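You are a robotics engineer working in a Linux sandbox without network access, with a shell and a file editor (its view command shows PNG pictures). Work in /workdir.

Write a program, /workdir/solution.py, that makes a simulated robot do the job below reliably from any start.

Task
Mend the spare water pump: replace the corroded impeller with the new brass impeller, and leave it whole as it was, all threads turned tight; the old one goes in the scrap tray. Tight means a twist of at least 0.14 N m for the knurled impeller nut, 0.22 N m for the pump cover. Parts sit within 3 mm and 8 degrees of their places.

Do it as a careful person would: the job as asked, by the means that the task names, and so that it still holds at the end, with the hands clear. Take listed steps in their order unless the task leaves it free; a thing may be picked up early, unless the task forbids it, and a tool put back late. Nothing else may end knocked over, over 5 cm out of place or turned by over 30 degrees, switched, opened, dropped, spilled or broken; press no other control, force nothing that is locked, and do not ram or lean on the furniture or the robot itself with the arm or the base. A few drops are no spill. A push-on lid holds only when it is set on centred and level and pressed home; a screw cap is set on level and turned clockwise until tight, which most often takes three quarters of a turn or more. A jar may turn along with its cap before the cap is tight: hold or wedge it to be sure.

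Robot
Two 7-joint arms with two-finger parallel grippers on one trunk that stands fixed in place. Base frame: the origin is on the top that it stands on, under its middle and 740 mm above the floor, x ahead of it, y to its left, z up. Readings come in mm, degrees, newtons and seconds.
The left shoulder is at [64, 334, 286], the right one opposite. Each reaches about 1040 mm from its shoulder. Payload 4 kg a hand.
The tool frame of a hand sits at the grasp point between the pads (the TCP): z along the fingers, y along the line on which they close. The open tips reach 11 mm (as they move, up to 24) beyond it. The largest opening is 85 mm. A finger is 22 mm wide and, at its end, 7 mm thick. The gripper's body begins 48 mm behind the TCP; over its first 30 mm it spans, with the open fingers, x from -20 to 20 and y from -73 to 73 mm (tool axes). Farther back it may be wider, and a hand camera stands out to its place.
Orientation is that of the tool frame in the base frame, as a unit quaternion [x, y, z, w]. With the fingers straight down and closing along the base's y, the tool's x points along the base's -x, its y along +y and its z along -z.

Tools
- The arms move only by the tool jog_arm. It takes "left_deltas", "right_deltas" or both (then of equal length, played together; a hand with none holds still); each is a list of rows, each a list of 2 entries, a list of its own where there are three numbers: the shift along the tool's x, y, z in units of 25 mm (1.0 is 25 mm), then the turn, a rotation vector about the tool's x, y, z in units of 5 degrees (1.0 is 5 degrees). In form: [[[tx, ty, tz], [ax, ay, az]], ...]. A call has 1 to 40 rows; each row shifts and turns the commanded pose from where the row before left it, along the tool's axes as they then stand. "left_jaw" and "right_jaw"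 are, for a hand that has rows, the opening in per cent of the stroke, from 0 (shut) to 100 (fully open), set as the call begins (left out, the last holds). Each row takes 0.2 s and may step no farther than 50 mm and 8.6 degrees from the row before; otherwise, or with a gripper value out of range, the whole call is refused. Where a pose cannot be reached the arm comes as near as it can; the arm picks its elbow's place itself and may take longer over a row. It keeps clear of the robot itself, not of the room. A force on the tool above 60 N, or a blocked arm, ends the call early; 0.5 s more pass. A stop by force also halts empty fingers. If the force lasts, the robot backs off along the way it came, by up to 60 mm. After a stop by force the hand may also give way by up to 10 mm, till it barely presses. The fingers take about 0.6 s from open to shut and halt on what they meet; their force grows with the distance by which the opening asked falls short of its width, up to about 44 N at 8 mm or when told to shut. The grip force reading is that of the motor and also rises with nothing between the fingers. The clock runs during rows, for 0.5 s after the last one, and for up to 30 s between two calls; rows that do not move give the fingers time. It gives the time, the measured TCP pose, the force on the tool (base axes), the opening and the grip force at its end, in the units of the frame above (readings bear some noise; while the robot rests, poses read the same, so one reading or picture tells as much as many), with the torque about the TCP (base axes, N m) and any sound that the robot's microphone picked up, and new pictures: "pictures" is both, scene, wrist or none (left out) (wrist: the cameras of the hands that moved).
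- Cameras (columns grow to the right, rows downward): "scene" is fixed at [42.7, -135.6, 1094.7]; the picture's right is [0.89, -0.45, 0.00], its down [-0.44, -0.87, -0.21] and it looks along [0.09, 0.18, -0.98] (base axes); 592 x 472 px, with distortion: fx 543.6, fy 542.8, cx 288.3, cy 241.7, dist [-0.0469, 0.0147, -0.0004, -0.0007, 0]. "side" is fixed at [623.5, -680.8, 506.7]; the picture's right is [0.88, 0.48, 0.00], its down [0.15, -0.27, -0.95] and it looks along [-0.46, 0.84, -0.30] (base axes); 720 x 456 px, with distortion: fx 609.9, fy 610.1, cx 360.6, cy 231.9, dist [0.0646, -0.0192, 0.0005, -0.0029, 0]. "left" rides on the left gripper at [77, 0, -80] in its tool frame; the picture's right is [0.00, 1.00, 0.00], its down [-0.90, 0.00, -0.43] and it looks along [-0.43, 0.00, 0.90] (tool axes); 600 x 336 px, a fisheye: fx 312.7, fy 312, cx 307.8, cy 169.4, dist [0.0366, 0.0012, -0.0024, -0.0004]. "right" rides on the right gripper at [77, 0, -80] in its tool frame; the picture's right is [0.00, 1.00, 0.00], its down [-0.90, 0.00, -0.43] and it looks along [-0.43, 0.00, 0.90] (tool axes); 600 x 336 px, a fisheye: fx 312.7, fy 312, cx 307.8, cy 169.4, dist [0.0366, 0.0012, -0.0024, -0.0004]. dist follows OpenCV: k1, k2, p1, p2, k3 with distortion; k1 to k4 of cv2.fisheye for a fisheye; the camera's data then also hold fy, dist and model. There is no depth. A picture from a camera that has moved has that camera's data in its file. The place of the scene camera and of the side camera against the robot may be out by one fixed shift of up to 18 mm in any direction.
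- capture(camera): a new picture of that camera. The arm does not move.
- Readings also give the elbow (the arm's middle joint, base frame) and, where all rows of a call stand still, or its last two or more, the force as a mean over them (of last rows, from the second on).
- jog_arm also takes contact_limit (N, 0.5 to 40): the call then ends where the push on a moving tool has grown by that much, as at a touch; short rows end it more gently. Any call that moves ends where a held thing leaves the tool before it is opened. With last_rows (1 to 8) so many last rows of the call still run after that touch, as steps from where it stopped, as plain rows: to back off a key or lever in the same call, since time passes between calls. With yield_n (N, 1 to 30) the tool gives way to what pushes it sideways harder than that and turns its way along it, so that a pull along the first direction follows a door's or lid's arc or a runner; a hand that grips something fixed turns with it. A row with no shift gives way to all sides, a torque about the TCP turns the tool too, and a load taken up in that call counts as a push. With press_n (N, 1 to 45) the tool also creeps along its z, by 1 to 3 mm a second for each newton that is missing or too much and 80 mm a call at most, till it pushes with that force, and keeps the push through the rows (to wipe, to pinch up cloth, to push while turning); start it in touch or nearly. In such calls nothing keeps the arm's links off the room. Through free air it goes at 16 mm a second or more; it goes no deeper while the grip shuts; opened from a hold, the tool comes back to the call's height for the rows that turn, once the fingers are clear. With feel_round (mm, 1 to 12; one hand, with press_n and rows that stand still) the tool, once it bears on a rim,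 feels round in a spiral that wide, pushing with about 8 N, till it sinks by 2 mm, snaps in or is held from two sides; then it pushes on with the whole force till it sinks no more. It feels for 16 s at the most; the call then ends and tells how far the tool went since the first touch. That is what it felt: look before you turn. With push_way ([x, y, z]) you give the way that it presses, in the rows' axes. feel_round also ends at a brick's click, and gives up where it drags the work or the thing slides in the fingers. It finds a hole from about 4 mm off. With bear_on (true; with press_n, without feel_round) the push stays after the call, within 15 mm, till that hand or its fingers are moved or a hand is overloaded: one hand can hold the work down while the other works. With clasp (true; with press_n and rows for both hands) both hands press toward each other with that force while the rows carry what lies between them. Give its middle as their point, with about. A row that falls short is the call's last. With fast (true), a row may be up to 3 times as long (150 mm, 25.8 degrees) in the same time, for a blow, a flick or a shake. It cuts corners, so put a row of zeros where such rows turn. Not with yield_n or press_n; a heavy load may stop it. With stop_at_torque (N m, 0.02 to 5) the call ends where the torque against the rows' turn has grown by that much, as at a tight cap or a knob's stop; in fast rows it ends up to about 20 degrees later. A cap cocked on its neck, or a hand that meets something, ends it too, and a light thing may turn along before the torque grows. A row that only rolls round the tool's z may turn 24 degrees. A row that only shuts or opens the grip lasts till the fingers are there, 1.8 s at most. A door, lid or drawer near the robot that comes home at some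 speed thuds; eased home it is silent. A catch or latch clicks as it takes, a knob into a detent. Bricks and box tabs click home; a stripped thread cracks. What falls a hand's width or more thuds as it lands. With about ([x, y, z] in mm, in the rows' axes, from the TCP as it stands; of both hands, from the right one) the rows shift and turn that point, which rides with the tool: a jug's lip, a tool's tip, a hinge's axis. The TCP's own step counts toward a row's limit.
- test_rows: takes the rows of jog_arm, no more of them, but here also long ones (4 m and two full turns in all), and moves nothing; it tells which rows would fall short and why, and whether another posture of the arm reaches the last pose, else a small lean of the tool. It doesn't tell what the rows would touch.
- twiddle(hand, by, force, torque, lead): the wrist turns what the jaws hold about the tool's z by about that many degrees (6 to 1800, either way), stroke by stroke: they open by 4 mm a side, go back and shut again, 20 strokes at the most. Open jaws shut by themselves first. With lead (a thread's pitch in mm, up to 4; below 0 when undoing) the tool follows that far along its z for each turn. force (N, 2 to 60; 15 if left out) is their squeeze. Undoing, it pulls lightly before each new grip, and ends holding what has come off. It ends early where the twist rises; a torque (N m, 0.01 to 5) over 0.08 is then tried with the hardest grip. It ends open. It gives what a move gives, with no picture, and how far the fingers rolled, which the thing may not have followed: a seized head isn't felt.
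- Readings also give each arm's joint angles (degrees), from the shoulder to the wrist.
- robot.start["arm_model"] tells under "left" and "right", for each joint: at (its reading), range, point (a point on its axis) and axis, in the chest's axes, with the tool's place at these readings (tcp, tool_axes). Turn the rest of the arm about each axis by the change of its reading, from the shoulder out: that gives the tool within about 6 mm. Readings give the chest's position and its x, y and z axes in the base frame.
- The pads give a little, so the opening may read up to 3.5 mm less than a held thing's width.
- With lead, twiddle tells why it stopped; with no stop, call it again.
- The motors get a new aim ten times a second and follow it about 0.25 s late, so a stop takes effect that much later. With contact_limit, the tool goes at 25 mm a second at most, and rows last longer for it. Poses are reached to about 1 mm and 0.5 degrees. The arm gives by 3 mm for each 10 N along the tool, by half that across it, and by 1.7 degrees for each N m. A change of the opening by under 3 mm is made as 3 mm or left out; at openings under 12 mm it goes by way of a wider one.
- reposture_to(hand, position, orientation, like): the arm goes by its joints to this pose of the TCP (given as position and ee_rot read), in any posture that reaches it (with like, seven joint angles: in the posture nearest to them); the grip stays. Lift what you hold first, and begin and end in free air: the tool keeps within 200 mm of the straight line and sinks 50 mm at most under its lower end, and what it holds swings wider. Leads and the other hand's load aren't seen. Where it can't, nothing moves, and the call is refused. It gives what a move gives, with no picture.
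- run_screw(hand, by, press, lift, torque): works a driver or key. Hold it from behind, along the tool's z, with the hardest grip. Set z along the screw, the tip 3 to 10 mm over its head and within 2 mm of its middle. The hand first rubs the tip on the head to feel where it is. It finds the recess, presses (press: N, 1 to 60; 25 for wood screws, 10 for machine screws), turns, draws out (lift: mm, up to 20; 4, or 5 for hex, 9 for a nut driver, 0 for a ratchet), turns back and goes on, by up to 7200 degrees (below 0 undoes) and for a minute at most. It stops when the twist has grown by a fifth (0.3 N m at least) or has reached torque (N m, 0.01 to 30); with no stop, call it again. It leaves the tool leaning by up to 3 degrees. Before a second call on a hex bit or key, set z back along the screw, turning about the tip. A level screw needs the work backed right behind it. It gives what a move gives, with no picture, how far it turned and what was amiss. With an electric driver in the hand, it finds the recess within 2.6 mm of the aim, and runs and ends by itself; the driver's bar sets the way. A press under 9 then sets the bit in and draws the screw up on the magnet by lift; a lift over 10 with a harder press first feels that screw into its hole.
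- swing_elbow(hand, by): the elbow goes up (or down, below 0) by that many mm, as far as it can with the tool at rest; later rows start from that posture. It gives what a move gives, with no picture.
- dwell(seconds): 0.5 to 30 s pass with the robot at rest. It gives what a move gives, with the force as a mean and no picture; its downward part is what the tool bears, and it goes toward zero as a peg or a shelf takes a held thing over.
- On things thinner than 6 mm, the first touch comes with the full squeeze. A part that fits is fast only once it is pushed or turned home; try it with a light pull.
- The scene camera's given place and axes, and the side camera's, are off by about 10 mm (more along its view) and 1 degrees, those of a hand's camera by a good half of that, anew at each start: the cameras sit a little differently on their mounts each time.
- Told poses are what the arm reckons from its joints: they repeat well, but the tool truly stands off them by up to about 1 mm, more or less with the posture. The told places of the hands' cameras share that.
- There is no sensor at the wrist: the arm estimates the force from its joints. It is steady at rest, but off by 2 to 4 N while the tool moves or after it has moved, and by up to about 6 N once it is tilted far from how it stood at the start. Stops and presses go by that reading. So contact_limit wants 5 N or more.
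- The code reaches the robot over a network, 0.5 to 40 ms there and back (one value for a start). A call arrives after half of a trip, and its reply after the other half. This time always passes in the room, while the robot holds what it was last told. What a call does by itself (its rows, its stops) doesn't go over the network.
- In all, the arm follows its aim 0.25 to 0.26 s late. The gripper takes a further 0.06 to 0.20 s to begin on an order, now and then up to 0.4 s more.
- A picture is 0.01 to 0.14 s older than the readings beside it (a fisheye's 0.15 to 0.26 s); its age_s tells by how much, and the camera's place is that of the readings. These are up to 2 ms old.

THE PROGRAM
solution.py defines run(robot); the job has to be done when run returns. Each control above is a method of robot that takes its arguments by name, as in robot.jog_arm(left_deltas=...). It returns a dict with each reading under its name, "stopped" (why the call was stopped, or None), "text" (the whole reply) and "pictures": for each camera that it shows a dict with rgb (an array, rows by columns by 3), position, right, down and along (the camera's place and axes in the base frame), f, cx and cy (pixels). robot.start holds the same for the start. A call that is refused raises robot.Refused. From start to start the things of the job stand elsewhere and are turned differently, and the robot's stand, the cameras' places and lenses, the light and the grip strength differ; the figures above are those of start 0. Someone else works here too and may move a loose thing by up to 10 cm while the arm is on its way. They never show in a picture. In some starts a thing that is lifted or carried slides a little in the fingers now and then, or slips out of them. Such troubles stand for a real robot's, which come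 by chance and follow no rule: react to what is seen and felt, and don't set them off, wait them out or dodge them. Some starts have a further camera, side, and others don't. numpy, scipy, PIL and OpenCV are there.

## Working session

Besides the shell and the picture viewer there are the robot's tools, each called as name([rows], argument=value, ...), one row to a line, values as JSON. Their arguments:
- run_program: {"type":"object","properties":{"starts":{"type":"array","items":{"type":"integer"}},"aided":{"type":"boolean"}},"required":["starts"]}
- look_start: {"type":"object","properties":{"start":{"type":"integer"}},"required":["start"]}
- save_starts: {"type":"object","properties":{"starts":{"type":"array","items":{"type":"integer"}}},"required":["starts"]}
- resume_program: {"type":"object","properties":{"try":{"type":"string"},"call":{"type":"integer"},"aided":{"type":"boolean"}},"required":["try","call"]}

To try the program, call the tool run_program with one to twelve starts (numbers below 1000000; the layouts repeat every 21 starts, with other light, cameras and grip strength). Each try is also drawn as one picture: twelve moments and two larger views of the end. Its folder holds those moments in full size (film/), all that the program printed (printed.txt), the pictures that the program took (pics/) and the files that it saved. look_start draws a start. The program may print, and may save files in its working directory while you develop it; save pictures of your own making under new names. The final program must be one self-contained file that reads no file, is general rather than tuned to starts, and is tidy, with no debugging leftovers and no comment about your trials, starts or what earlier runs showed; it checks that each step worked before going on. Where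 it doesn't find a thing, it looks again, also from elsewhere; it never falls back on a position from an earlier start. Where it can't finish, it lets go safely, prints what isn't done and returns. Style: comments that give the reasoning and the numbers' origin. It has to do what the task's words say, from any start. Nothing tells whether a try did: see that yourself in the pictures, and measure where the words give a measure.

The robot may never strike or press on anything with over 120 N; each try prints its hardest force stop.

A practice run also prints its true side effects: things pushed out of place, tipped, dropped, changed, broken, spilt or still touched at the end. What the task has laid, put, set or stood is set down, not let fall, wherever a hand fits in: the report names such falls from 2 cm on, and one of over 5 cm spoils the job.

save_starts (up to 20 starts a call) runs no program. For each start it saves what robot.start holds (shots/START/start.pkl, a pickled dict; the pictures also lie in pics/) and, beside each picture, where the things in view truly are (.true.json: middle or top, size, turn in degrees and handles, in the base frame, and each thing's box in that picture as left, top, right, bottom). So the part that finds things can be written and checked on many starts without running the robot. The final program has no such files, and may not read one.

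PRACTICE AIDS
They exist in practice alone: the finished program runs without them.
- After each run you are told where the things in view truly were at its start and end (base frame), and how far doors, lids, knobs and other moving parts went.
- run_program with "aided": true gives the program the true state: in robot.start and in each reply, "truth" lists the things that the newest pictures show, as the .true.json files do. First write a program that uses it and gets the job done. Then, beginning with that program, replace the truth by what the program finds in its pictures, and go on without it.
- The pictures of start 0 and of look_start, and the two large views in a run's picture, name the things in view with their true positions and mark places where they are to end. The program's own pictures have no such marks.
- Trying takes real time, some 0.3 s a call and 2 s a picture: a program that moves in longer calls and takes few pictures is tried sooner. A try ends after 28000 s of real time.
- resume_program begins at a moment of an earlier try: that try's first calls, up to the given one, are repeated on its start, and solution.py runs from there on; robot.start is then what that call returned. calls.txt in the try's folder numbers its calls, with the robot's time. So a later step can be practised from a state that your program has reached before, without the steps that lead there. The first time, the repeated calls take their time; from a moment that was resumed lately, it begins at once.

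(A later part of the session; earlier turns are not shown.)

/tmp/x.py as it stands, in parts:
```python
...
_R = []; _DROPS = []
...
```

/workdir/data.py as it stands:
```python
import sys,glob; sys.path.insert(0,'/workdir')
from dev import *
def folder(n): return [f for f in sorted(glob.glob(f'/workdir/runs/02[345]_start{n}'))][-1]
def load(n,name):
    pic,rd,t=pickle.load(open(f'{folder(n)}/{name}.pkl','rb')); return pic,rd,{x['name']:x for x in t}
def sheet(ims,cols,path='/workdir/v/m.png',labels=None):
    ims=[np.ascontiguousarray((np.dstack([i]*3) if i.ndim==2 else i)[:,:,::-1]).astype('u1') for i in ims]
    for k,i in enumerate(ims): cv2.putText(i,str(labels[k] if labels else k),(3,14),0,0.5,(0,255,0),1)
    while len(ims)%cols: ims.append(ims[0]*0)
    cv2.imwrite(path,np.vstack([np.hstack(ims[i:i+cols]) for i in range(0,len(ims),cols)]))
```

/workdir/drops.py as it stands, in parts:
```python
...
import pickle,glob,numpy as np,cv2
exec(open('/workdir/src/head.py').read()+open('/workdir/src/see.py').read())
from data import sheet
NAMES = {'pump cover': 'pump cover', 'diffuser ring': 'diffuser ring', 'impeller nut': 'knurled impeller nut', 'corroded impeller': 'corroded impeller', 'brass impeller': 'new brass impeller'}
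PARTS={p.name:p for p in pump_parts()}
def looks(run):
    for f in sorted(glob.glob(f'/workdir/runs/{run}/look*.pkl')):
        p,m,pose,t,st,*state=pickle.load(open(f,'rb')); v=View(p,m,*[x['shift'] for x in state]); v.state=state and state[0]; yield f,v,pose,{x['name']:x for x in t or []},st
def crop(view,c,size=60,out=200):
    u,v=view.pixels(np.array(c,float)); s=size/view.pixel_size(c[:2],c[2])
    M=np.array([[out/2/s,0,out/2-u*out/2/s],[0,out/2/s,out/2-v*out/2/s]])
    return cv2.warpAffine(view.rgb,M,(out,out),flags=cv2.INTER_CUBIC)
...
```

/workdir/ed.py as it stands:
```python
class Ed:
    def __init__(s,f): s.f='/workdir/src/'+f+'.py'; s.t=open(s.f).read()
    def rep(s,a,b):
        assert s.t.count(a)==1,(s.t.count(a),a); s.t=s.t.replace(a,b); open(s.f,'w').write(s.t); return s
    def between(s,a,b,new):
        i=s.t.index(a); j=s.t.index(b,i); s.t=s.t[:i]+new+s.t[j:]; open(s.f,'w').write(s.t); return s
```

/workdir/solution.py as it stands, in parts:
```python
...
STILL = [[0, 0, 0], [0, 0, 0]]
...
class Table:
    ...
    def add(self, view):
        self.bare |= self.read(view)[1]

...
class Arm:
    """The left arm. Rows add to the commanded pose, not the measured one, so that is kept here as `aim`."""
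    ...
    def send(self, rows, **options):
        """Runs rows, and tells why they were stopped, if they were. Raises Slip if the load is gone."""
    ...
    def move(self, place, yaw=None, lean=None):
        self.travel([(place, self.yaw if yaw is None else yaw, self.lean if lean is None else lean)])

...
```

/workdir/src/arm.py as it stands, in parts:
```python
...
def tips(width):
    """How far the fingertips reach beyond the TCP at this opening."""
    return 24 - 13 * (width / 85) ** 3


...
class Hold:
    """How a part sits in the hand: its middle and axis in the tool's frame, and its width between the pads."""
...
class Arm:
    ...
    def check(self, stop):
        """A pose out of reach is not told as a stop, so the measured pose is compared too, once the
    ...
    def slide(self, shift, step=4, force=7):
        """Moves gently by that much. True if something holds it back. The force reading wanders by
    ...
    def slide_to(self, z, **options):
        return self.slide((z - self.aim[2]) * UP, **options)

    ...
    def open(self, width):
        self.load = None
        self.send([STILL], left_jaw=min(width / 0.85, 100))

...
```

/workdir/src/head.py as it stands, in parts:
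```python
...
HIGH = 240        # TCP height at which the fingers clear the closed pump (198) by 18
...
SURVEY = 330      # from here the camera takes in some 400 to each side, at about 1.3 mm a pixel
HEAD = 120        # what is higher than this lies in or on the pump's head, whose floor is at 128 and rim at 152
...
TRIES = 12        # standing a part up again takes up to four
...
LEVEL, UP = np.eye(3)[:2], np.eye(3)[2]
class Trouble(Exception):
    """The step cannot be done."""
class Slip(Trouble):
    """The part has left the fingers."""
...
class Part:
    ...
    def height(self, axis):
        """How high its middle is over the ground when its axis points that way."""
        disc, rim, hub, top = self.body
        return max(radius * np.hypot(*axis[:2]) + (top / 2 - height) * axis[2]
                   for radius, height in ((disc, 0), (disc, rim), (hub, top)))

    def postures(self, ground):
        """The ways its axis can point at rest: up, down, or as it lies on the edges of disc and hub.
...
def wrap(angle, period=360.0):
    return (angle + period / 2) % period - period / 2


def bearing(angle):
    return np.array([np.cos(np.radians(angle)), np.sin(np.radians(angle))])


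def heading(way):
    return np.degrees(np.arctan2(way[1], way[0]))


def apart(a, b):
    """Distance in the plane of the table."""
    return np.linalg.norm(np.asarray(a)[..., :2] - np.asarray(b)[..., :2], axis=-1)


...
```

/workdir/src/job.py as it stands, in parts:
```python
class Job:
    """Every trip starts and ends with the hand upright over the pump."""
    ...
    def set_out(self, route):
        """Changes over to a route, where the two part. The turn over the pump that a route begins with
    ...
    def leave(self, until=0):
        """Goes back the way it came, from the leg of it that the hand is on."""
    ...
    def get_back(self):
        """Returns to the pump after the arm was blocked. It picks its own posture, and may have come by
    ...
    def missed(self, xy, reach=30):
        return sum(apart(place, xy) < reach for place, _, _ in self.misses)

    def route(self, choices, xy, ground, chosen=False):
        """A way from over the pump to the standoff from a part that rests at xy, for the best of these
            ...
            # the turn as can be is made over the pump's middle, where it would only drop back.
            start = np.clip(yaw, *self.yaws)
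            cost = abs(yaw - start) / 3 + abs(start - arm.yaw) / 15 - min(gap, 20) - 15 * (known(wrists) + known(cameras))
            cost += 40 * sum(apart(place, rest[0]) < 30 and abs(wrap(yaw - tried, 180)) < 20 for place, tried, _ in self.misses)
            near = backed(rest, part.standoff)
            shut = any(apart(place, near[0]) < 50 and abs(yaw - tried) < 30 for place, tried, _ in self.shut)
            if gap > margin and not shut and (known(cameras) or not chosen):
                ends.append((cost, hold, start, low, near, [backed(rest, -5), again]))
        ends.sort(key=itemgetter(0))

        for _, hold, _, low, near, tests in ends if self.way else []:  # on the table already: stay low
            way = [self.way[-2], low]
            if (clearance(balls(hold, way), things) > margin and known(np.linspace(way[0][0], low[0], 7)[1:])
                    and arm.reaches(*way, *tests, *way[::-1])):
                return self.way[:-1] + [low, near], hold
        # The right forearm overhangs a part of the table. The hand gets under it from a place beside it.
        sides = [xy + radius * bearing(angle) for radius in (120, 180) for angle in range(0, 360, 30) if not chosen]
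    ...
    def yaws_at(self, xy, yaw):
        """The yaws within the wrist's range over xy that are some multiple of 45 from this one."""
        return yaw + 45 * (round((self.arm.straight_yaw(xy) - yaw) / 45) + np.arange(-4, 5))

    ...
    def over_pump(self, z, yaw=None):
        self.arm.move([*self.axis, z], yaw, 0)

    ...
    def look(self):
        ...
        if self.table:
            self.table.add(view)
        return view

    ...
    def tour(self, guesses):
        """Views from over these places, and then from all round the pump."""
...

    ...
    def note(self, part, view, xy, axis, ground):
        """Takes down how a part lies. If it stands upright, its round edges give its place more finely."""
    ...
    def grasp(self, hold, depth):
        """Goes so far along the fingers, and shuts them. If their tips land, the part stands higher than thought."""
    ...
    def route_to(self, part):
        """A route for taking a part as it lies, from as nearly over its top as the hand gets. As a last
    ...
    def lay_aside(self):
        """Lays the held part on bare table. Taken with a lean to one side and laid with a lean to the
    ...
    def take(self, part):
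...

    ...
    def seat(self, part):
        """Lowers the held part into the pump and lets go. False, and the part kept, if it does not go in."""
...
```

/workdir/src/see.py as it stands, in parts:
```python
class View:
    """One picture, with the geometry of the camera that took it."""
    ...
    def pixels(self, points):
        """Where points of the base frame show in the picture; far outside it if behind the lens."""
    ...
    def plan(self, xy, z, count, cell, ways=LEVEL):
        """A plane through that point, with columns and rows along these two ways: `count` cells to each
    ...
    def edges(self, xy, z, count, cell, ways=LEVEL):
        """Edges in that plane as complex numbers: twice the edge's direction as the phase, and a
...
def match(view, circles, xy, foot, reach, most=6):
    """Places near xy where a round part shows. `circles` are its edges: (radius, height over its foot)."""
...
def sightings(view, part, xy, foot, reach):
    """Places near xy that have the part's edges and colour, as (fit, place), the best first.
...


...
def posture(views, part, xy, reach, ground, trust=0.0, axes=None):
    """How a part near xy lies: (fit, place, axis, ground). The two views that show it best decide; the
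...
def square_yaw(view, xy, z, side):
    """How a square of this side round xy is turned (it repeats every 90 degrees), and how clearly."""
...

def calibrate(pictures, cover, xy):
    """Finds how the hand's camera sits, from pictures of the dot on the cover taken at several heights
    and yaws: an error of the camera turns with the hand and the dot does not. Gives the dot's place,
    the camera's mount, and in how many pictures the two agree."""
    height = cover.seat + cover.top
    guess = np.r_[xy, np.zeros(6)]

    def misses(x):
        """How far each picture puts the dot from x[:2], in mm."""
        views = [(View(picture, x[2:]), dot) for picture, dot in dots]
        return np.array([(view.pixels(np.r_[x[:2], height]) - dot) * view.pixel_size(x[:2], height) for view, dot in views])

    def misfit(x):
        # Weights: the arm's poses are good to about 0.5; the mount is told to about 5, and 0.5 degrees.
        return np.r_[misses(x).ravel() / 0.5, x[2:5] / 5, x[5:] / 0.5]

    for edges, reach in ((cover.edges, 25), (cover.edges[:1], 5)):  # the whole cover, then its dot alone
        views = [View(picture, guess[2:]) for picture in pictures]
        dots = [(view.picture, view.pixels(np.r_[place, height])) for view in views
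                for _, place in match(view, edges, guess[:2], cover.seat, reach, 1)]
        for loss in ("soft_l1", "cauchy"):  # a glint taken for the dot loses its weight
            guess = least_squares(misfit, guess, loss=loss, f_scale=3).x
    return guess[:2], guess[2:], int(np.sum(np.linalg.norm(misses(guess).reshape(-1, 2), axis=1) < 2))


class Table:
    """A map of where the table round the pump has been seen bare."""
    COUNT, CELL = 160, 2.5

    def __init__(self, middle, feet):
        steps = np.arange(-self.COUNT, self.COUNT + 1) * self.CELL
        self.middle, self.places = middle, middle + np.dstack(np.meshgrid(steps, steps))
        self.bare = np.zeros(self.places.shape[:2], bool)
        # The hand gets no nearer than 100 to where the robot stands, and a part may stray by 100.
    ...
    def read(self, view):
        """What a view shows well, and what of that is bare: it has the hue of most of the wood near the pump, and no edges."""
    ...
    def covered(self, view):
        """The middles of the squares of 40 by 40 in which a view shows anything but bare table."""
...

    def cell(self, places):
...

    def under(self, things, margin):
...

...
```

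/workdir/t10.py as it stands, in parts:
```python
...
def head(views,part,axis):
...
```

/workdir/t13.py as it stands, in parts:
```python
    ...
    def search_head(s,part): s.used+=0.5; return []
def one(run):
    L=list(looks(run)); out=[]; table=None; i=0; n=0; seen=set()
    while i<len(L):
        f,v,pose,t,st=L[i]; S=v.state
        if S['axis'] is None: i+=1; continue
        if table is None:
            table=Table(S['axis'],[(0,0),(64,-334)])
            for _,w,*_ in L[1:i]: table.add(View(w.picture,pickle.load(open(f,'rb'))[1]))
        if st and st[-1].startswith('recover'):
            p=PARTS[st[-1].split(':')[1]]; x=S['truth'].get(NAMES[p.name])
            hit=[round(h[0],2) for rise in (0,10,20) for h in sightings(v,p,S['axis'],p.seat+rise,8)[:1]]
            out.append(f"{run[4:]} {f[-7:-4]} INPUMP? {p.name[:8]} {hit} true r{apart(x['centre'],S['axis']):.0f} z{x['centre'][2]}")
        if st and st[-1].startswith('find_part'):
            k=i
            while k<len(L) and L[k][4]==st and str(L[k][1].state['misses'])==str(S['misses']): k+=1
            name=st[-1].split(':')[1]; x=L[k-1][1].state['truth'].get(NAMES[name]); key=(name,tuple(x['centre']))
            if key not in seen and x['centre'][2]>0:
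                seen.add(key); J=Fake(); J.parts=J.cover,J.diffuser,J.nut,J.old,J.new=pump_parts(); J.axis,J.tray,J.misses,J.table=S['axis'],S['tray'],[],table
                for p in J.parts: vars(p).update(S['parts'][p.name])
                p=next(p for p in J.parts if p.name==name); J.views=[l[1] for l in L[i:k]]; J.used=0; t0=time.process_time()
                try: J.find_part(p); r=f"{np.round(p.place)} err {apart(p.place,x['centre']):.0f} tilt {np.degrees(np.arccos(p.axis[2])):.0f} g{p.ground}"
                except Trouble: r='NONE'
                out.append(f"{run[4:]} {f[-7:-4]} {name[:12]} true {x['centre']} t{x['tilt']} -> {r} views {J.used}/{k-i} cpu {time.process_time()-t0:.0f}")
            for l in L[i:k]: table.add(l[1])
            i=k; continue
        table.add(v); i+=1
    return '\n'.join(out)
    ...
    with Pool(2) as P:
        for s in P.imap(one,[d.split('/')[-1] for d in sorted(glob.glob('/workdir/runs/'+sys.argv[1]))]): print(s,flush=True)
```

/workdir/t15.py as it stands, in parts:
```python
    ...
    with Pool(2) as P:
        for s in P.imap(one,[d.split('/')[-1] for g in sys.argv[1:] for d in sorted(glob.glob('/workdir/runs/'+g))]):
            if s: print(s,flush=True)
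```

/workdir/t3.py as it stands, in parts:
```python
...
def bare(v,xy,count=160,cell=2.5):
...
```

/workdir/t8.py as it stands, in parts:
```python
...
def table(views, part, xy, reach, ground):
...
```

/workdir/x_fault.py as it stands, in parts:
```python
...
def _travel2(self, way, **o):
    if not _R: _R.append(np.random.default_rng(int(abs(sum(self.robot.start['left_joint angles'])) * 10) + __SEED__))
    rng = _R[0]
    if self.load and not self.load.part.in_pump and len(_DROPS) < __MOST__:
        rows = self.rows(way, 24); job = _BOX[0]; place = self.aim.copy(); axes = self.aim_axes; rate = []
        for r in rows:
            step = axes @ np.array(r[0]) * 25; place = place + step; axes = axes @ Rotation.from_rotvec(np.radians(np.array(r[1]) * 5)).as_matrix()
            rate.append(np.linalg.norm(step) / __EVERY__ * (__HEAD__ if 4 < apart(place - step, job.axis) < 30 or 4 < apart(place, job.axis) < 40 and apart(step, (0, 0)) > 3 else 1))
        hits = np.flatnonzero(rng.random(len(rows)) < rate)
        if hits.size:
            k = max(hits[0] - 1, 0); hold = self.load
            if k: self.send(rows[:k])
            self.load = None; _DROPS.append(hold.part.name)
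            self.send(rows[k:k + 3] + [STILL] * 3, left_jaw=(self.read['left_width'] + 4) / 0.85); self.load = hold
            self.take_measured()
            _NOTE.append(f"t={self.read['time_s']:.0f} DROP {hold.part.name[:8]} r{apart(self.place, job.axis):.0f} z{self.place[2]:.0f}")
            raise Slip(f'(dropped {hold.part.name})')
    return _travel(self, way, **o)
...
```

```bash
cd /workdir; cat > t18.py <<'E'
from drops import *
cv2.setNumThreads(1)
for d in sorted(glob.glob('/workdir/runs/03[589]_*')):
    run=d.split('/')[-1]; cov=[]
    for f,v,pose,t,st in looks(run):
        S=v.state
        if st and st[-1].startswith('recover'):
            p=PARTS[st[-1].split(':')[1]]; x=S['truth'].get(NAMES[p.name])
            hit=[h for rise in (0,10,20) for h in sightings(v,p,S['axis'],p.seat+rise,8)[:1]]
            if hit or apart(x['centre'],S['axis'])<40:
                rings = np.concatenate([share * p.radius * bearing(np.arange(0, 360, 30)).T for share in (0.35, 0.6, 0.8)])
                uv=v.pixels(np.c_[S['axis']+rings,np.full(36,p.seat+10)]).astype(int)
                print(run,f[-7:-4],p.name[:8],[round(h[0],2) for h in hit],f"true r{apart(x['centre'],S['axis']):.0f} z{x['centre'][2]} t{x['tilt']}",np.median(v.rgb[uv[:,1],uv[:,0]],axis=0))
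E
python3 t18.py
cat > t19.py <<'E'
from drops import *
cover=PARTS['pump cover']
L=list(looks('039_start216')); ims=[];lab=[]
for f,v,pose,t,st in L[:28]:
    if st and st[-1]=='sight_pump': ims.append(crop(v,(20,-200,190),70,150)); lab.append(f"{f[-7:-4]} {pose[0].round()}")
    print(f[-7:-4],st[-1:],pose[0].round(),pose[1],end='; ')
sheet(ims,8,labels=lab)
E
python3 t19.py
```

```text
035_start104 015 impeller [0.9, 0.93] true r1 z165.0 t0 [121. 120. 119.]
035_start105 014 impeller [0.85, 0.86] true r0 z165.0 t0 [254. 242. 233.]
035_start108 014 diffuser [0.8, 0.61, 0.5] true r0 z155.0 t0 [48. 48. 48.]
035_start110 023 diffuser [0.75, 0.64] true r1 z155.0 t0 [94.5 94.  91.5]
035_start110 035 diffuser [0.51, 0.48] true r112 z15.0 t0 [118.5  98.5  98.5]
035_start110 036 diffuser [0.51, 0.45] true r112 z15.0 t0 [129. 111. 108.]
039_start214 024 corroded [0.53, 0.62, 0.56] true r0 z140.0 t0 [38.5 57.5 42.5]
039_start215 021 impeller [0.94, 0.94] true r0 z165.0 t0 [205. 209. 207.]
039_start215 027 corroded [0.41, 0.48, 0.41] true r17 z152.0 t90 [23.5 29.  23.5]
039_start217 035 brass im [0.56, 0.59] true r242 z12.0 t0 [192.  189.5 189. ]
039_start217 036 brass im [0.57, 0.6] true r242 z12.0 t0 [197. 195. 195.]
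039_start218 020 impeller [0.91, 0.91] true r1 z165.0 t0 [242.5 243.  242. ]
001 ['find_pump'] [   6. -212.  400.] -90; 002 ['sight_pump'] [  33. -196.  400.] 22.5; 003 ['sight_pump'] [  33. -196.  330.] -45; 004 ['sight_pump'] [  33. -196.  250.] -45; 005 ['sight_pump'] [  33. -196.  250.] -0.44999999999999574; 006 ['sight_pump'] [  33. -196.  250.] 45.45; 007 ['sight_pump'] [  33. -196.  250.] 90; 008 ['sight_pump'] [  33. -196.  330.] 90; 009 ['sight_pump'] [  33. -196.  330.] 22.5; 010 ['find_pump'] [165. 148. 400.] -90; 011 ['find_pump'] [207. -75. 400.] -90; 012 ['find_pump'] [ 110. -191.  400.] -90; 013 ['sight_pump'] [  32. -197.  400.] 22.5; 014 ['sight_pump'] [  32. -197.  330.] -45; 015 ['sight_pump'] [  32. -197.  250.] -45; 016 ['sight_pump'] [  32. -197.  250.] -0.44999999999999574; 017 ['sight_pump'] [  32. -197.  250.] 45.45; 018 ['sight_pump'] [  32. -197.  250.] 90; 019 ['sight_pump'] [  32. -197.  330.] 90; 020 ['sight_pump'] [  32. -197.  330.] 22.5; 021 ['find_pump'] [207.  75. 400.] -90; 022 ['find_pump'] [ -38. -217.  400.] -90; 023 ['sight_pump'] [  35. -196.  400.] 22.5; 024 ['sight_pump'] [  35. -196.  330.] -45; 025 ['sight_pump'] [  35. -196.  250.] -45; 026 ['sight_pump'] [  35. -196.  250.] -0.44999999999999574; 027 ['sight_pump'] [  35. -196.  250.] 45.45; 028 ['sight_pump'] [  35. -196.  250.] 90; 
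```

View /workdir/v/m.png

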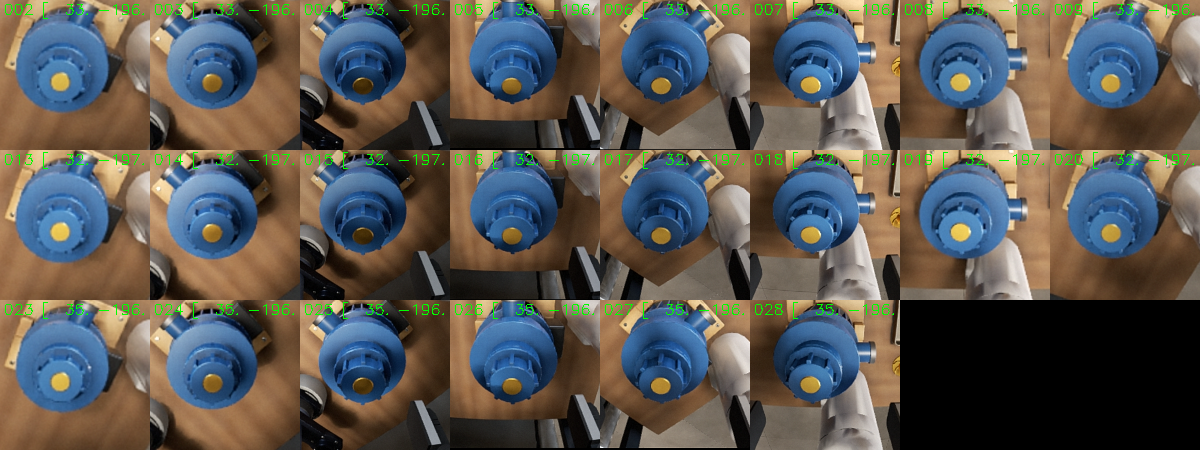

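```bash
cd /workdir; cat > t19.py <<'E'
from drops import *
import drops
cover=PARTS['pump cover']
L=list(looks('039_start216'))
P=[l[1].picture for l in L[1:9]]; xy=np.array([33,-196.])
for reach in (25,40):
    print(reach,[(round(f,2),p.round().tolist()) for pic in P for f,p in match(View(pic),cover.edges,xy,cover.seat,reach,1)])
print(calibrate(P,cover,xy))
s=open('src/see.py').read(); s=s[s.index('def calibrate'):s.index('class Table')]
exec(s.replace("((cover.edges, 25), (cover.edges[:1], 5))","((cover.edges, 40), (cover.edges, 20), (cover.edges[:1], 5))"),drops.__dict__)
print(drops.calibrate(P,cover,xy))
E
python3 t19.py; grep -h "AXIS" runs/03[5-9]_*/log.txt | grep -v "AXIS None" | awk '{print $2}' | sort | uniq -c
```

```text
25 [(0.75, [12.0, -189.0]), (0.73, [26.0, -188.0]), (0.7, [23.0, -187.0]), (0.66, [14.0, -187.0]), (0.22, [31.0, -181.0]), (0.18, [15.0, -198.0]), (0.23, [10.0, -187.0]), (0.76, [11.0, -189.0])]
40 [(0.75, [12.0, -189.0]), (0.73, [26.0, -188.0]), (0.7, [23.0, -187.0]), (0.66, [14.0, -187.0]), (0.67, [6.0, -195.0]), (0.67, [6.0, -205.0]), (0.76, [7.0, -203.0]), (0.76, [11.0, -189.0])]
(array([  22.85, -193.96]), array([ 1.91, -2.23, -6.19,  0.95,  1.35,  0.34]), 3)
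(array([  20. , -199.8]), array([10.68, -4.59,  5.13, -0.11,  0.47,  0.1 ]), 8)
      2 False
     48 True
```

```bash
cd /workdir; cp -r src src_039; python3 - <<'E'
from ed import Ed
e=Ed('head')
e.between('''    @property
    def on_side(self):''','''    @property
    def standoff''','''    @property
    def tilts(self):
        """How its axis can be tilted on a flat ground: on its foot, on the edges of disc and hub, on its head."""
        disc, rim, hub, top = self.body
        return 0, 90 + np.degrees(np.arctan2(disc - hub, top - rim)), 180

    @property
    def tilted(self):
        return abs(self.axis[2]) < 0.99

    @property
    def propped(self):
        """It leans on something, or lies in the pump's head."""
        return self.ground > HEAD or np.abs(bearing(self.tilts)[0] - self.axis[2]).min() > 0.01

''')
e.between('''    def postures(self, ground):''','''        return [np.r_[side''','''    def postures(self, propped=False):
        """The ways its axis can point, some 15 degrees apart."""
        tilts = range(0, 181, 15) if propped else self.tilts
''')
e.rep("return [np.r_[side * bearing(heading), up] for up, side in map(bearing, tilts)\n                for heading in np.linspace","return [np.r_[side * bearing(angle), up] for up, side in map(bearing, tilts)\n                for angle in np.linspace")
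e=Ed('see')
e.rep("((cover.edges, 25), (cover.edges[:1], 5)):  # the whole cover, then its dot alone","((cover.edges, 45), (cover.edges, 20), (cover.edges[:1], 5)):  # the whole cover, then its dot")
e.rep("def posture(views, part, xy, reach, ground, trust=0.0, axes=None):","def posture(views, part, xy, reach, ground, axes, trust=0.0):")
e.rep("grid, axes, fits = np.dstack(np.meshgrid(steps, steps)), axes or part.postures(ground), []","grid, fits = np.dstack(np.meshgrid(steps, steps)), []")
e.rep('''.astype("c8"), [1, 1j] @ ways, []
''','''.astype("c8"), [1, 1j] @ ways, []
    if not edges.any():  # out of view
        return np.zeros((len(axes), len(offsets)))
''')
e=Ed('job')
e.rep("(2 * part.radius if part.on_side else part.top)","(2 * part.radius if part.tilted else part.top)")
e.rep('''        self.grips = [] ''','''        self.before = []        # views from all round the pump, before anything was moved
        self.grips = [] ''')
e.between('''    def note(self, part''','''    def find_impeller''','''    def note(self, part, view, xy, axis, ground):
        """Takes down how a part lies. If it lies flat on its ground, one view tells its place and turn more finely."""
        if part is self.nut and axis @ part.axis < 0:  # it looks the same from both ends
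            axis = -axis
        part.place, part.axis, part.ground = xy, axis, ground
        if part.tilted:
            if not part.propped:
                axes = [Rotation.from_rotvec(np.radians(turn) * UP).apply(axis) for turn in range(-9, 10, 3)]
                _, part.place, part.axis, _ = posture([view], part, xy, 5, ground, axes)
            part.yaw = heading(part.axis)
        elif not part.propped and (axis[2] > 0 or part is self.nut):
            part.place = next((place for _, place in match(view, part.edges, xy, ground, 5)), xy)
            if part.square:  # the hub is an octagon with its corners on the square's axes
                part.yaw = square_yaw(view, part.place, ground + part.top, part.square)[0] + 22.5

    def spot(self, part):
        """Looks at a part from its standoff. False if it is not there."""
        view = self.look()
        fit, *lie = posture([view], part, part.place, 35, part.ground, part.postures(), trust=0.06)
        if fit > 0.4:
            self.note(part, view, *lie)
        return fit > 0.4

    def search_head(self, part):
        """The likeliest ways in which a part lies in or on the pump's head, as leads."""
        views, axes = [], part.postures(propped=True)
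        for yaw in np.linspace(*self.yaws, 3):
            self.over_pump(HIGH + 15, yaw)
            views.append(self.look())
        leads = [max((posture([view], part, self.axis + 24 * bearing(angle), 14, 140, axes) for view in views), key=FIT)
                 for angle in range(0, 360, 45)]
        leads = [max((posture(views, part, xy, 6, ground, axes) for ground in range(128, 168, 4)), key=FIT)
                 for _, xy, _, _ in sorted(leads, key=FIT)[-3:]]
        # The head's own edges run round its axis, and pass for those of a part that lies level there.
        return [(fit - 0.15 * (apart(xy, self.axis) < 12 and abs(axis[2]) > 0.9), xy, axis, ground)
                for fit, xy, axis, ground in leads]

    def find_part(self, part):
        """Finds a part that has slipped or been moved, however it now lies. A lead is (fit, place, axis, ground)."""
        taken = self.table.under([(other.place, other.radius) for other in self.parts
                                  if not other.in_pump and other is not part] + [(self.axis, 53)], 0)

        def grounds(xy):  # the tray's floor is 4 high; the pump's board is 14 high, and its corners reach out to 102
            return [4] if apart(xy, self.tray) < 55 else [7, 0, 14] if apart(xy, self.axis) < 102 else [0]

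        def lead(views, xy, reach, ground, propped=False):
            fit, xy, axis, _ = posture(views, part, xy, reach, ground, part.postures(propped))
            if fit > 0.3 and not self.table.bare[self.table.cell(xy)]:  # what fitted as well before is something else
                fit -= 0.05 + max(posture(self.before, part, xy, 3, ground, [axis])[0] - 0.2, 0)
            return fit - 0.05 * propped - taken[self.table.cell(xy)], xy, axis, ground

        def merit(lead):
            return lead[0] - 0.1 * self.missed(lead[1]) - 0.0002 * apart(lead[1], part.place)

        views, leads, found = [], [], []
        for view in self.tour([part.place]):
            views.append(view)
            leads += [lead([view], xy, 20, grounds(xy)[0]) for xy in self.table.covered(view)]
            leads = sorted(leads, key=merit)[-8:]
            found = sorted((lead(views, xy, 10, ground) for _, xy, _, _ in leads for ground in grounds(xy)), key=merit)
            found += [lead(views, xy, 10, ground, propped=True) for _, xy, _, ground in found[-3:] if part is not self.nut
                      and min(apart(xy, self.tray) - 77, apart(xy, self.axis) - 102) < part.radius]
            if len(views) > 1 and any(merit(one) > 0.65 for one in found):
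                self.leave()
                break
        else:
            found += self.search_head(part)
        best = max(found, key=merit, default=None)
        if not best or merit(best) < 0.3 or len(self.misses) > TRIES:
            raise Trouble(f"the {part.name} is nowhere to be seen")
        self.note(part, min(views, key=lambda view: apart(view.place, best[1])), *best[1:])

''')
e.rep('''        for _ in self.tour([]):
            pass
''','''        self.before = list(self.tour([]))
''')
e.between('''    def fish(self, part):''','''        arm.open(hold.jaw)
        self.set_out(way)
        self.grasp(hold, part.standoff)
        if arm.slide(20''','''    def route_round(self, part):
        """A route for taking a part from straight above, by whatever of it the fingers get round. For the
        nut in the pump's head they close along the wall, and keep 4 nearer to the shaft so as to pass it."""
        outward, tight = heading(part.place - self.axis), part is self.nut and part.ground > HEAD
        width = min(2 * part.radius, 71)
        hold = Hold(part, np.array([0, 0, tips(width) - 7]), np.array([0, 1, 0]), width, room=2.5 if tight else 7)
        choices = [(hold, yaw, 0) for yaw in self.yaws_at(part.place, outward) if not tight or abs(wrap(yaw - outward, 180)) < 1]
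        return self.route(choices, part.place - 4 * tight * bearing(outward), part.ground + part.height(part.axis) - part.radius)

    def fish(self, part):
        """Takes a part that lies propped up. One more view would not tell its tilt, so a light pull is the check."""
        arm, proper = self.arm, part.propped and part is not self.nut and self.missed(part.place) < 2
        way, hold = proper and self.route_to(part) or self.route_round(part) or (None, None)
        if not way:
            raise Trouble(f"the hand cannot get at the {part.name}")
''')
e.rep("while part.ground < HEAD and doubts","while not part.propped and doubts")
e.rep("8 + 12 * part.on_side","8 + 12 * part.tilted")
e.rep("max(part.postures(ground), key","max(part.postures(), key")
e.rep('''            raise Trouble(f"the {part.name} is stuck on the pump")
''','''            arm.load = None
            raise Slip(f"what the fingers hold is stuck on the pump")
'''.replace('f"what','"what'))
e.rep("part.in_pump, part.place = False, self.axis","part.in_pump, part.place, part.axis, part.ground = False, self.axis, UP, 0")
e.rep("part.in_pump = any(sightings(view, part, self.axis, part.seat + rise, 8) for rise in (0, 10, 20))",
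"""part.in_pump = any(fit > 0.55 for rise in (0, 10, 20)
                               for fit, _ in sightings(view, part, self.axis, part.seat + rise, 8))""")
e.rep('''        if part.in_pump or part.ground or self.arm.load:
            self.take(part)
            self.lay_aside()
        return not part.ground
''','''        if part.in_pump or part.ground or part.propped or self.arm.load:
            self.take(part)
            self.lay_aside()
        return not (part.ground or part.propped)
''')
e.rep("if not (self.arm.load.straight and self.seat(part)):  # a new, straight grip is needed","if part.propped or not self.arm.load.straight or not self.seat(part):  # a new, straight grip is needed")
e.rep('''            arm.open(arm.load.jaw)
        self.get_back()
''','''            arm.open(arm.load.jaw)
        self.get_back()
        arm.slide_to(max(arm.aim[2], SURVEY))
''')
Ed('head').rep("LEVEL, UP = np.eye(3)[:2], np.eye(3)[2]\n","LEVEL, UP = np.eye(3)[:2], np.eye(3)[2]\nFIT = itemgetter(0)\n")
E
sed -i 's/key=itemgetter(0)/key=FIT/' src/job.py; grep -n "on_side\|itemgetter" src/*.py
python3 - <<'E'
s=open('/workdir/t13.py').read()
s=s.replace("        if st and st[-1].startswith('recover'):","        if False:")
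s=s.replace("J.views=[l[1] for l in L[i:k]]","J.before=[l[1] for l in L if not l[4]][:6] or [l[1] for l in L if l[4][0] in('find_tray','find_impeller','sight_pump')]; J.views=[l[1] for l in L[i:k]]")
s=s.replace("if key not in seen and x['centre'][2]>0:","if key not in seen:")
s=s.replace("def one(run):","cv2.setNumThreads(1)\n_max=max\ndef max(*a,**k):\n    r=_max(*a,**k)\n    if 'default' in k and r: M[:]=[k['key'](r), _max([k['key'](x) for x in a[0] if apart(x[1],r[1])>40],default=0)]\n    return r\nM=[0,0]\ndef one(run):")
s=s.replace("""views {J.used}/{k-i}""","""m {M[0]:.2f}/{M[1]:.2f} views {J.used}/{k-i}""")
s=s.replace("for d in sorted(glob.glob('/workdir/runs/'+sys.argv[1]))","for g in sys.argv[1:] for d in sorted(glob.glob('/workdir/runs/'+g))")
s=s.replace("print(s,flush=True)","s and print(s,flush=True)")
open('/workdir/t13.py','w').write(s)
E
timeout 560 python3 t13.py '039_start21[34678]' '039_start22[01]'
```

```text
src/head.py:14:from operator import itemgetter
src/head.py:31:FIT = itemgetter(0)
src/see.py:125:    from_top, on_side = sight @ axis > 0, abs(axis[2]) < 0.9
src/see.py:128:        if on_side and high > low:
src/see.py:134:    if on_side:
start213 030 brass impell true [120.0, -181.0, 12.0] t0 -> [ 121. -182.] err 1 tilt 0 g0 m 0.94/0.00 views 2/2 cpu 65
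start213 038 brass impell true [163.0, -280.0, 12.0] t0 -> [ 163. -279.] err 1 tilt 0 g0 m 0.85/0.39 views 2/2 cpu 42
start213 044 pump cover true [-81.0, -181.0, 30.0] t178 -> [ -81. -182.] err 1 tilt 180 g0 m 0.86/0.00 views 2/2 cpu 35
start213 052 corroded imp true [211.0, -178.0, 16.0] t0 -> [ 209. -179.] err 2 tilt 0 g4 m 0.70/-0.03 views 2/2 cpu 61
start214 030 brass impell true [299.0, -45.0, 16.0] t129 -> [  14. -143.] err 302 tilt 90 g7 m 0.42/0.42 views 7.5/7 cpu 189
start214 104 brass impell true [360.0, -55.0, 12.0] t0 -> [359. -55.] err 1 tilt 0 g0 m 0.78/0.34 views 4/4 cpu 82
start214 112 corroded imp true [209.0, -181.0, 16.0] t0 -> [ 207. -183.] err 2 tilt 0 g4 m 0.72/0.00 views 2/2 cpu 48
```

```bash
cd /workdir; pkill -f t13.py; cat > t20.py <<'E'
import t13,cProfile,pstats
cProfile.run("print(t13.one('038_start204'))",'/tmp/p')
pstats.Stats('/tmp/p').sort_stats('tottime').print_stats(12)
E
python3 t20.py | cut -c1-150 | tail -24; env | grep -i thread; uptime
```

```text
start204 029 impeller nut true [321.0, -46.0, 7.0] t0 -> [321. -47.] err 1 tilt 0 g0 m 0.88/0.37 views 2/2 cpu 24
start204 034 corroded imp true [139.0, 54.0, 16.0] t0 -> [139.  54.] err 0 tilt 0 g4 m 0.88/0.00 views 2/2 cpu 22
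Tue Dec 29 00:25:58 2026    /tmp/p

         7759714 function calls (7750312 primitive calls) in 23.754 seconds

   Ordered by: internal time
   List reduced from 368 to 12 due to restriction <12>

   ncalls  tottime  percall  cumtime  percall filename:lineno(function)
     1745   10.237    0.006   21.651    0.012 <string>:295(likeness)
    21388    2.193    0.000    5.571    0.000 <string>:269(outline)
    43725    1.557    0.000    1.557    0.000 {method 'outer' of 'numpy.ufunc' objects}
    97799    1.164    0.000    1.164    0.000 {method 'reduce' of 'numpy.ufunc' objects}
   195205    0.821    0.000    0.821    0.000 {method 'astype' of 'numpy.ndarray' objects}
     3538    0.496    0.000    0.675    0.000 <string>:166(pixels)


 00:25:58 up 14:47,  0 users,  load average: 3.10, 3.40, 2.19
```

```bash
cd /workdir; python3 - <<'E'
from ed import Ed
e=Ed('see')
e.between('''    def covered(self, view):''','''    def cell(self''','''    def suspects(self, view, part):
        """The middles of the squares of 40 by 40 in which a view shows some of the part's colour."""
        colour, _ = view.plan(self.middle, 0, self.COUNT, self.CELL)
        seen, bare = self.read(view)
        share = ndimage.uniform_filter((seen & ~bare & part.colour(*cv2.split(colour))).astype(float), 16)
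        return self.places[::16, ::16][share[::16, ::16] > 0.02]

''')
Ed('job').rep("self.table.covered(view)","self.table.suspects(view, part)")
E
export OMP_NUM_THREADS=1 OPENBLAS_NUM_THREADS=1; python3 t20.py | head -2
cat > t16.py <<'E'
from drops import *
L={int(f[-7:-4]):(f,v,pose,t,st) for f,v,pose,t,st in looks('039_start214')}
ims=[];lab=[];p=PARTS['brass impeller']
for n in range(30,38):
    f,v,pose,t,st=L[n]; x=(299,-45,16)
    ims.append(crop(v,x,60,150)); lab.append(f"{n} d{apart(v.place,x):.0f} f{posture([v],p,np.array(x[:2],float),10,0,p.postures())[0]:.2f}")
sheet(ims,8,labels=lab)
E
python3 t16.py
```

```text
start204 029 impeller nut true [321.0, -46.0, 7.0] t0 -> [321. -47.] err 1 tilt 0 g0 m 0.88/0.37 views 2/2 cpu 13
start204 034 corroded imp true [139.0, 54.0, 16.0] t0 -> [139.  54.] err 0 tilt 0 g4 m 0.88/0.00 views 2/2 cpu 2
```

View /workdir/v/m.png

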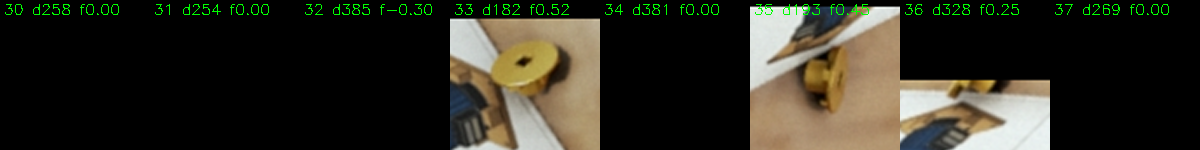

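```bash
cd /workdir; export OMP_NUM_THREADS=1 OPENBLAS_NUM_THREADS=1; timeout 570 python3 t13.py '039_start21[678]' '039_start22[01]' '035_start1[01][189]' '035_start105' | cut -c1-140
```

```text
start216 045 corroded imp true [204.0, -157.0, 25.0] t23 -> [ 204. -157.] err 0 tilt 15 g4 m 0.60/0.00 views 7.5/7 cpu 13
start216 058 corroded imp true [206.0, -159.0, 24.0] t22 -> [ 205. -158.] err 2 tilt 15 g4 m 0.66/0.00 views 4/6 cpu 6
start216 070 corroded imp true [207.0, -159.0, 24.0] t22 -> [ 205. -159.] err 2 tilt 15 g4 m 0.65/0.00 views 4/6 cpu 6
start216 082 corroded imp true [205.0, -155.0, 16.0] t0 -> [ 207. -156.] err 2 tilt 0 g4 m 0.67/-0.05 views 2/6 cpu 2
start216 096 brass impell true [135.0, -161.0, 25.0] t37 -> [ 134. -161.] err 1 tilt 30 g0 m 0.60/0.43 views 7.5/7 cpu 40
start217 019 diffuser rin true [248.0, 50.0, 15.0] t180 -> [246.  47.] err 4 tilt 180 g0 m 0.80/0.00 views 4/4 cpu 16
start217 028 corroded imp true [135.0, 59.0, 16.0] t0 -> [135.  58.] err 1 tilt 0 g4 m 0.85/0.00 views 2/2 cpu 2
start217 037 brass impell true [239.0, 95.0, 12.0] t0 -> [163. -30.] err 147 tilt 0 g7 m 0.73/0.49 views 4/4 cpu 22
start217 063 pump cover true [300.0, -233.0, 29.0] t0 -> [ 300. -233.] err 0 tilt 0 g0 m 0.74/0.24 views 2/2 cpu 4
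start217 066 corroded imp true [131.0, 61.0, 16.0] t0 -> [131.  61.] err 0 tilt 0 g4 m 0.83/0.00 views 2/2 cpu 2
start218 026 corroded imp true [117.0, -39.0, 12.0] t180 -> [116. -39.] err 1 tilt 180 g0 m 0.66/0.00 views 2/2 cpu 2
start218 030 corroded imp true [97.0, -26.0, 16.0] t129 -> [ 99. -28.] err 3 tilt 135 g0 m 0.44/0.00 views 7.5/7 cpu 14
start220 025 corroded imp true [137.0, -29.0, 12.0] t180 -> [136. -29.] err 1 tilt 180 g0 m 0.70/0.00 views 2/2 cpu 2
start220 035 pump cover true [283.0, -274.0, 29.0] t0 -> [ 283. -273.] err 1 tilt 0 g0 m 0.69/0.38 views 2/2 cpu 6
start220 039 pump cover true [146.0, -252.0, -711.0] t0 -> NONE m 0.27/0.26 views 8.5/8 cpu 38
start221 028 brass impell true [289.0, 82.0, 12.0] t0 -> [289.  82.] err 0 tilt 0 g0 m 0.83/0.42 views 2/2 cpu 10
start221 034 diffuser rin true [753.0, 859.0, -715.0] t120 -> [-30.  -8.] err 1168 tilt 120 g0 m 0.35/0.33 views 8.5/8 cpu 32
start101 022 brass impell true [288.0, -93.0, 12.0] t0 -> [288. -93.] err 0 tilt 0 g0 m 0.65/0.47 views 2/2 cpu 8
start101 025 brass impell true [270.0, -90.0, 12.0] t0 -> [271. -90.] err 1 tilt 0 g0 m 0.88/0.51 views 2/2 cpu 8
start101 029 impeller nut true [280.0, -190.0, 7.0] t0 -> [ 280. -191.] err 1 tilt 0 g0 m 0.94/0.54 views 2/2 cpu 11
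start101 034 pump cover true [-3.0, -143.0, 29.0] t0 -> [  -3. -144.] err 1 tilt 0 g0 m 0.86/0.21 views 2/2 cpu 4
start108 012 pump cover true [-139.0, -124.0, 29.0] t180 -> [-139. -123.] err 1 tilt 180 g0 m 0.92/0.00 views 2/2 cpu 4
start108 024 brass impell true [170.0, -279.0, 12.0] t0 -> [  65. -145.] err 170 tilt 105 g0 m 0.34/0.33 views 2.5/2 cpu 8
start108 027 brass impell true [172.0, -159.0, 26.0] t27 -> [ 173. -160.] err 1 tilt 30 g4 m 0.57/0.35 views 6.5/6 cpu 25
start108 043 brass impell true [172.0, -153.0, 25.0] t24 -> [ 171. -154.] err 1 tilt 30 g0 m 0.66/0.30 views 2/7 cpu 9
start109 014 impeller nut true [-195.0, 9.0, 7.0] t180 -> [-192.    7.] err 4 tilt 0 g0 m 0.67/0.47 views 3/3 cpu 17
start109 037 impeller nut true [-19.0, -289.0, 7.0] t180 -> [ -20. -290.] err 1 tilt 180 g0 m 0.81/0.41 views 2/2 cpu 12
start111 013 diffuser rin true [-15.0, -100.0, 25.0] t121 -> [ -16. -101.] err 1 tilt 120 g0 m 0.60/0.35 views 6.5/6 cpu 34
start111 048 corroded imp true [37.0, -195.0, 162.0] t57 -> [ -93. -172.] err 132 tilt 128 g0 m 0.34/0.28 views 7.5/7 cpu 20
start111 064 brass impell true [-120.0, -271.0, 12.0] t0 -> [-120. -271.] err 0 tilt 0 g0 m 0.82/0.44 views 2/2 cpu 5
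start111 069 impeller nut true [91.0, -77.0, 10.0] t90 -> [ -71. -524.] err 475 tilt 90 g0 m 0.54/0.54 views 2.5/2 cpu 13
start105 024 impeller nut true [278.0, -206.0, 7.0] t0 -> [ 279. -207.] err 1 tilt 0 g0 m 0.90/0.49 views 2/2 cpu 11
start105 029 diffuser rin true [260.0, -300.0, 15.0] t180 -> [ 260. -296.] err 4 tilt 180 g0 m 0.77/0.58 views 4/4 cpu 11
```

```bash
cd /workdir; python3 - <<'E'
from ed import Ed
e=Ed('job')
e.rep('''        def lead(views, xy, reach, ground, propped=False):
            fit, xy, axis, _ = posture(views, part, xy, reach, ground, part.postures(propped))
            if fit > 0.3 and not self.table.bare[self.table.cell(xy)]:  # what fitted as well before is something else
                fit -= 0.05 + max(posture(self.before, part, xy, 3, ground, [axis])[0] - 0.2, 0)
''','''        def beside(xy):  # the tray, whose corners reach out to 77, or the board
            return min(apart(xy, self.tray) - 77, apart(xy, self.axis) - 102) < part.radius

        def lead(views, xy, reach, ground, propped=False):
            fit, xy, axis, _ = posture(views, part, xy, reach, ground, part.postures(propped))
            if fit > 0.3 and not self.table.bare[self.table.cell(xy)]:  # what fitted as well before is something else
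                fit -= (0.05 if beside(xy) else 0.15) + max(posture(self.before, part, xy, 3, ground, [axis])[0] - 0.2, 0)
''')
e.rep('''for _, xy, _, ground in found[-3:] if part is not self.nut
                      and min(apart(xy, self.tray) - 77, apart(xy, self.axis) - 102) < part.radius]''','''
                      for _, xy, _, ground in found[-3:] if beside(xy) and part is not self.nut]''')
e.rep("propped=True) \n","propped=True)\n")
e.rep("for xy in self.table.suspects(view, part)]","for xy in self.table.suspects(view, part) if apart(xy, self.axis) < 380]")
E
cat > x_head.py <<'E'

# ---- experiment: let parts go off-centre over the pump's head (dev only)
_DONE = set(); _R = []
def _maybe_drop(self):
    arm = self.arm; part = arm.load.part
    if not _R:
        _R.append(np.random.default_rng(int(abs(sum(self.robot.start['left_joint angles'])) * 10) + __SEED__))
        _R.append([__A__, __B__][int(_R[0].integers(2))])
    if part.name[:3] in _R[1] and part.name not in _DONE and arm.load.straight:
        _DONE.add(part.name); self.leave()
        r = _R[0].uniform(5, 20 if part.radius > 30 else 32); a = _R[0].uniform(0, 360); hold = arm.load
        arm.move(np.r_[self.axis + r * bearing(a), hold.carry])
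        arm.open(hold.width + 4); arm.send([STILL] * 4); arm.load = hold
        _NOTE.append(f"t={arm.read['time_s']:.0f} DROP {part.name[:8]} r{r:.0f}")
        raise Slip(f'(dropped {part.name})')
for _n in ('lay', 'seat'):
    def _mk(f):
        def g(self, *a, **k):
            _maybe_drop(self); return f(self, *a, **k)
        return g
    setattr(Job, _n, _mk(getattr(Job, _n)))
_steps = Job.steps
Job.steps = lambda self: _steps(self)[:11]
_reaches = Arm.reaches
def _reaches2(self, *way):
    if _N['reach'] > 650 or self.read['time_s'] > 1500: raise Trouble('gym cap')
    return _reaches(self, *way)
Arm.reaches = _reaches2
E
sed "s/__SEED__/1/; s/__A__/('imp','cor','bra')/; s/__B__/('dif','cor','bra','pum')/" x_head.py > /tmp/x.py && ./build.sh dev /tmp/x.py; python3 -m pyflakes solution.py 2>/dev/null | head; sed -n '/def find_part/,/def find_impeller/p' src/job.py
```

```text
1525 solution.py
    def find_part(self, part):
        """Finds a part that has slipped or been moved, however it now lies. A lead is (fit, place, axis, ground)."""
        taken = self.table.under([(other.place, other.radius) for other in self.parts
                                  if not other.in_pump and other is not part] + [(self.axis, 53)], 0)

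        def grounds(xy):  # the tray's floor is 4 high; the pump's board is 14 high, and its corners reach out to 102
            return [4] if apart(xy, self.tray) < 55 else [7, 0, 14] if apart(xy, self.axis) < 102 else [0]

        def beside(xy):  # the tray, whose corners reach out to 77, or the board
            return min(apart(xy, self.tray) - 77, apart(xy, self.axis) - 102) < part.radius

        def lead(views, xy, reach, ground, propped=False):
            fit, xy, axis, _ = posture(views, part, xy, reach, ground, part.postures(propped))
            if fit > 0.3 and not self.table.bare[self.table.cell(xy)]:  # what fitted as well before is something else
                fit -= (0.05 if beside(xy) else 0.15) + max(posture(self.before, part, xy, 3, ground, [axis])[0] - 0.2, 0)
            return fit - 0.05 * propped - taken[self.table.cell(xy)], xy, axis, ground

        def merit(lead):
            return lead[0] - 0.1 * self.missed(lead[1]) - 0.0002 * apart(lead[1], part.place)

        views, leads, found = [], [], []
        for view in self.tour([part.place]):
            views.append(view)
            leads += [lead([view], xy, 20, grounds(xy)[0]) for xy in self.table.suspects(view, part) if apart(xy, self.axis) < 380]
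            leads = sorted(leads, key=merit)[-8:]
            found = sorted((lead(views, xy, 10, ground) for _, xy, _, _ in leads for ground in grounds(xy)), key=merit)
            found += [lead(views, xy, 10, ground, propped=True)
                      for _, xy, _, ground in found[-3:] if beside(xy) and part is not self.nut]
            if len(views) > 1 and any(merit(one) > 0.65 for one in found):
                self.leave()
                break
        else:
            found += self.search_head(part)
        best = max(found, key=merit, default=None)
        if not best or merit(best) < 0.3 or len(self.misses) > TRIES:
            raise Trouble(f"the {part.name} is nowhere to be seen")
        self.note(part, min(views, key=lambda view: apart(view.place, best[1])), *best[1:])

    def find_impeller(self):
```

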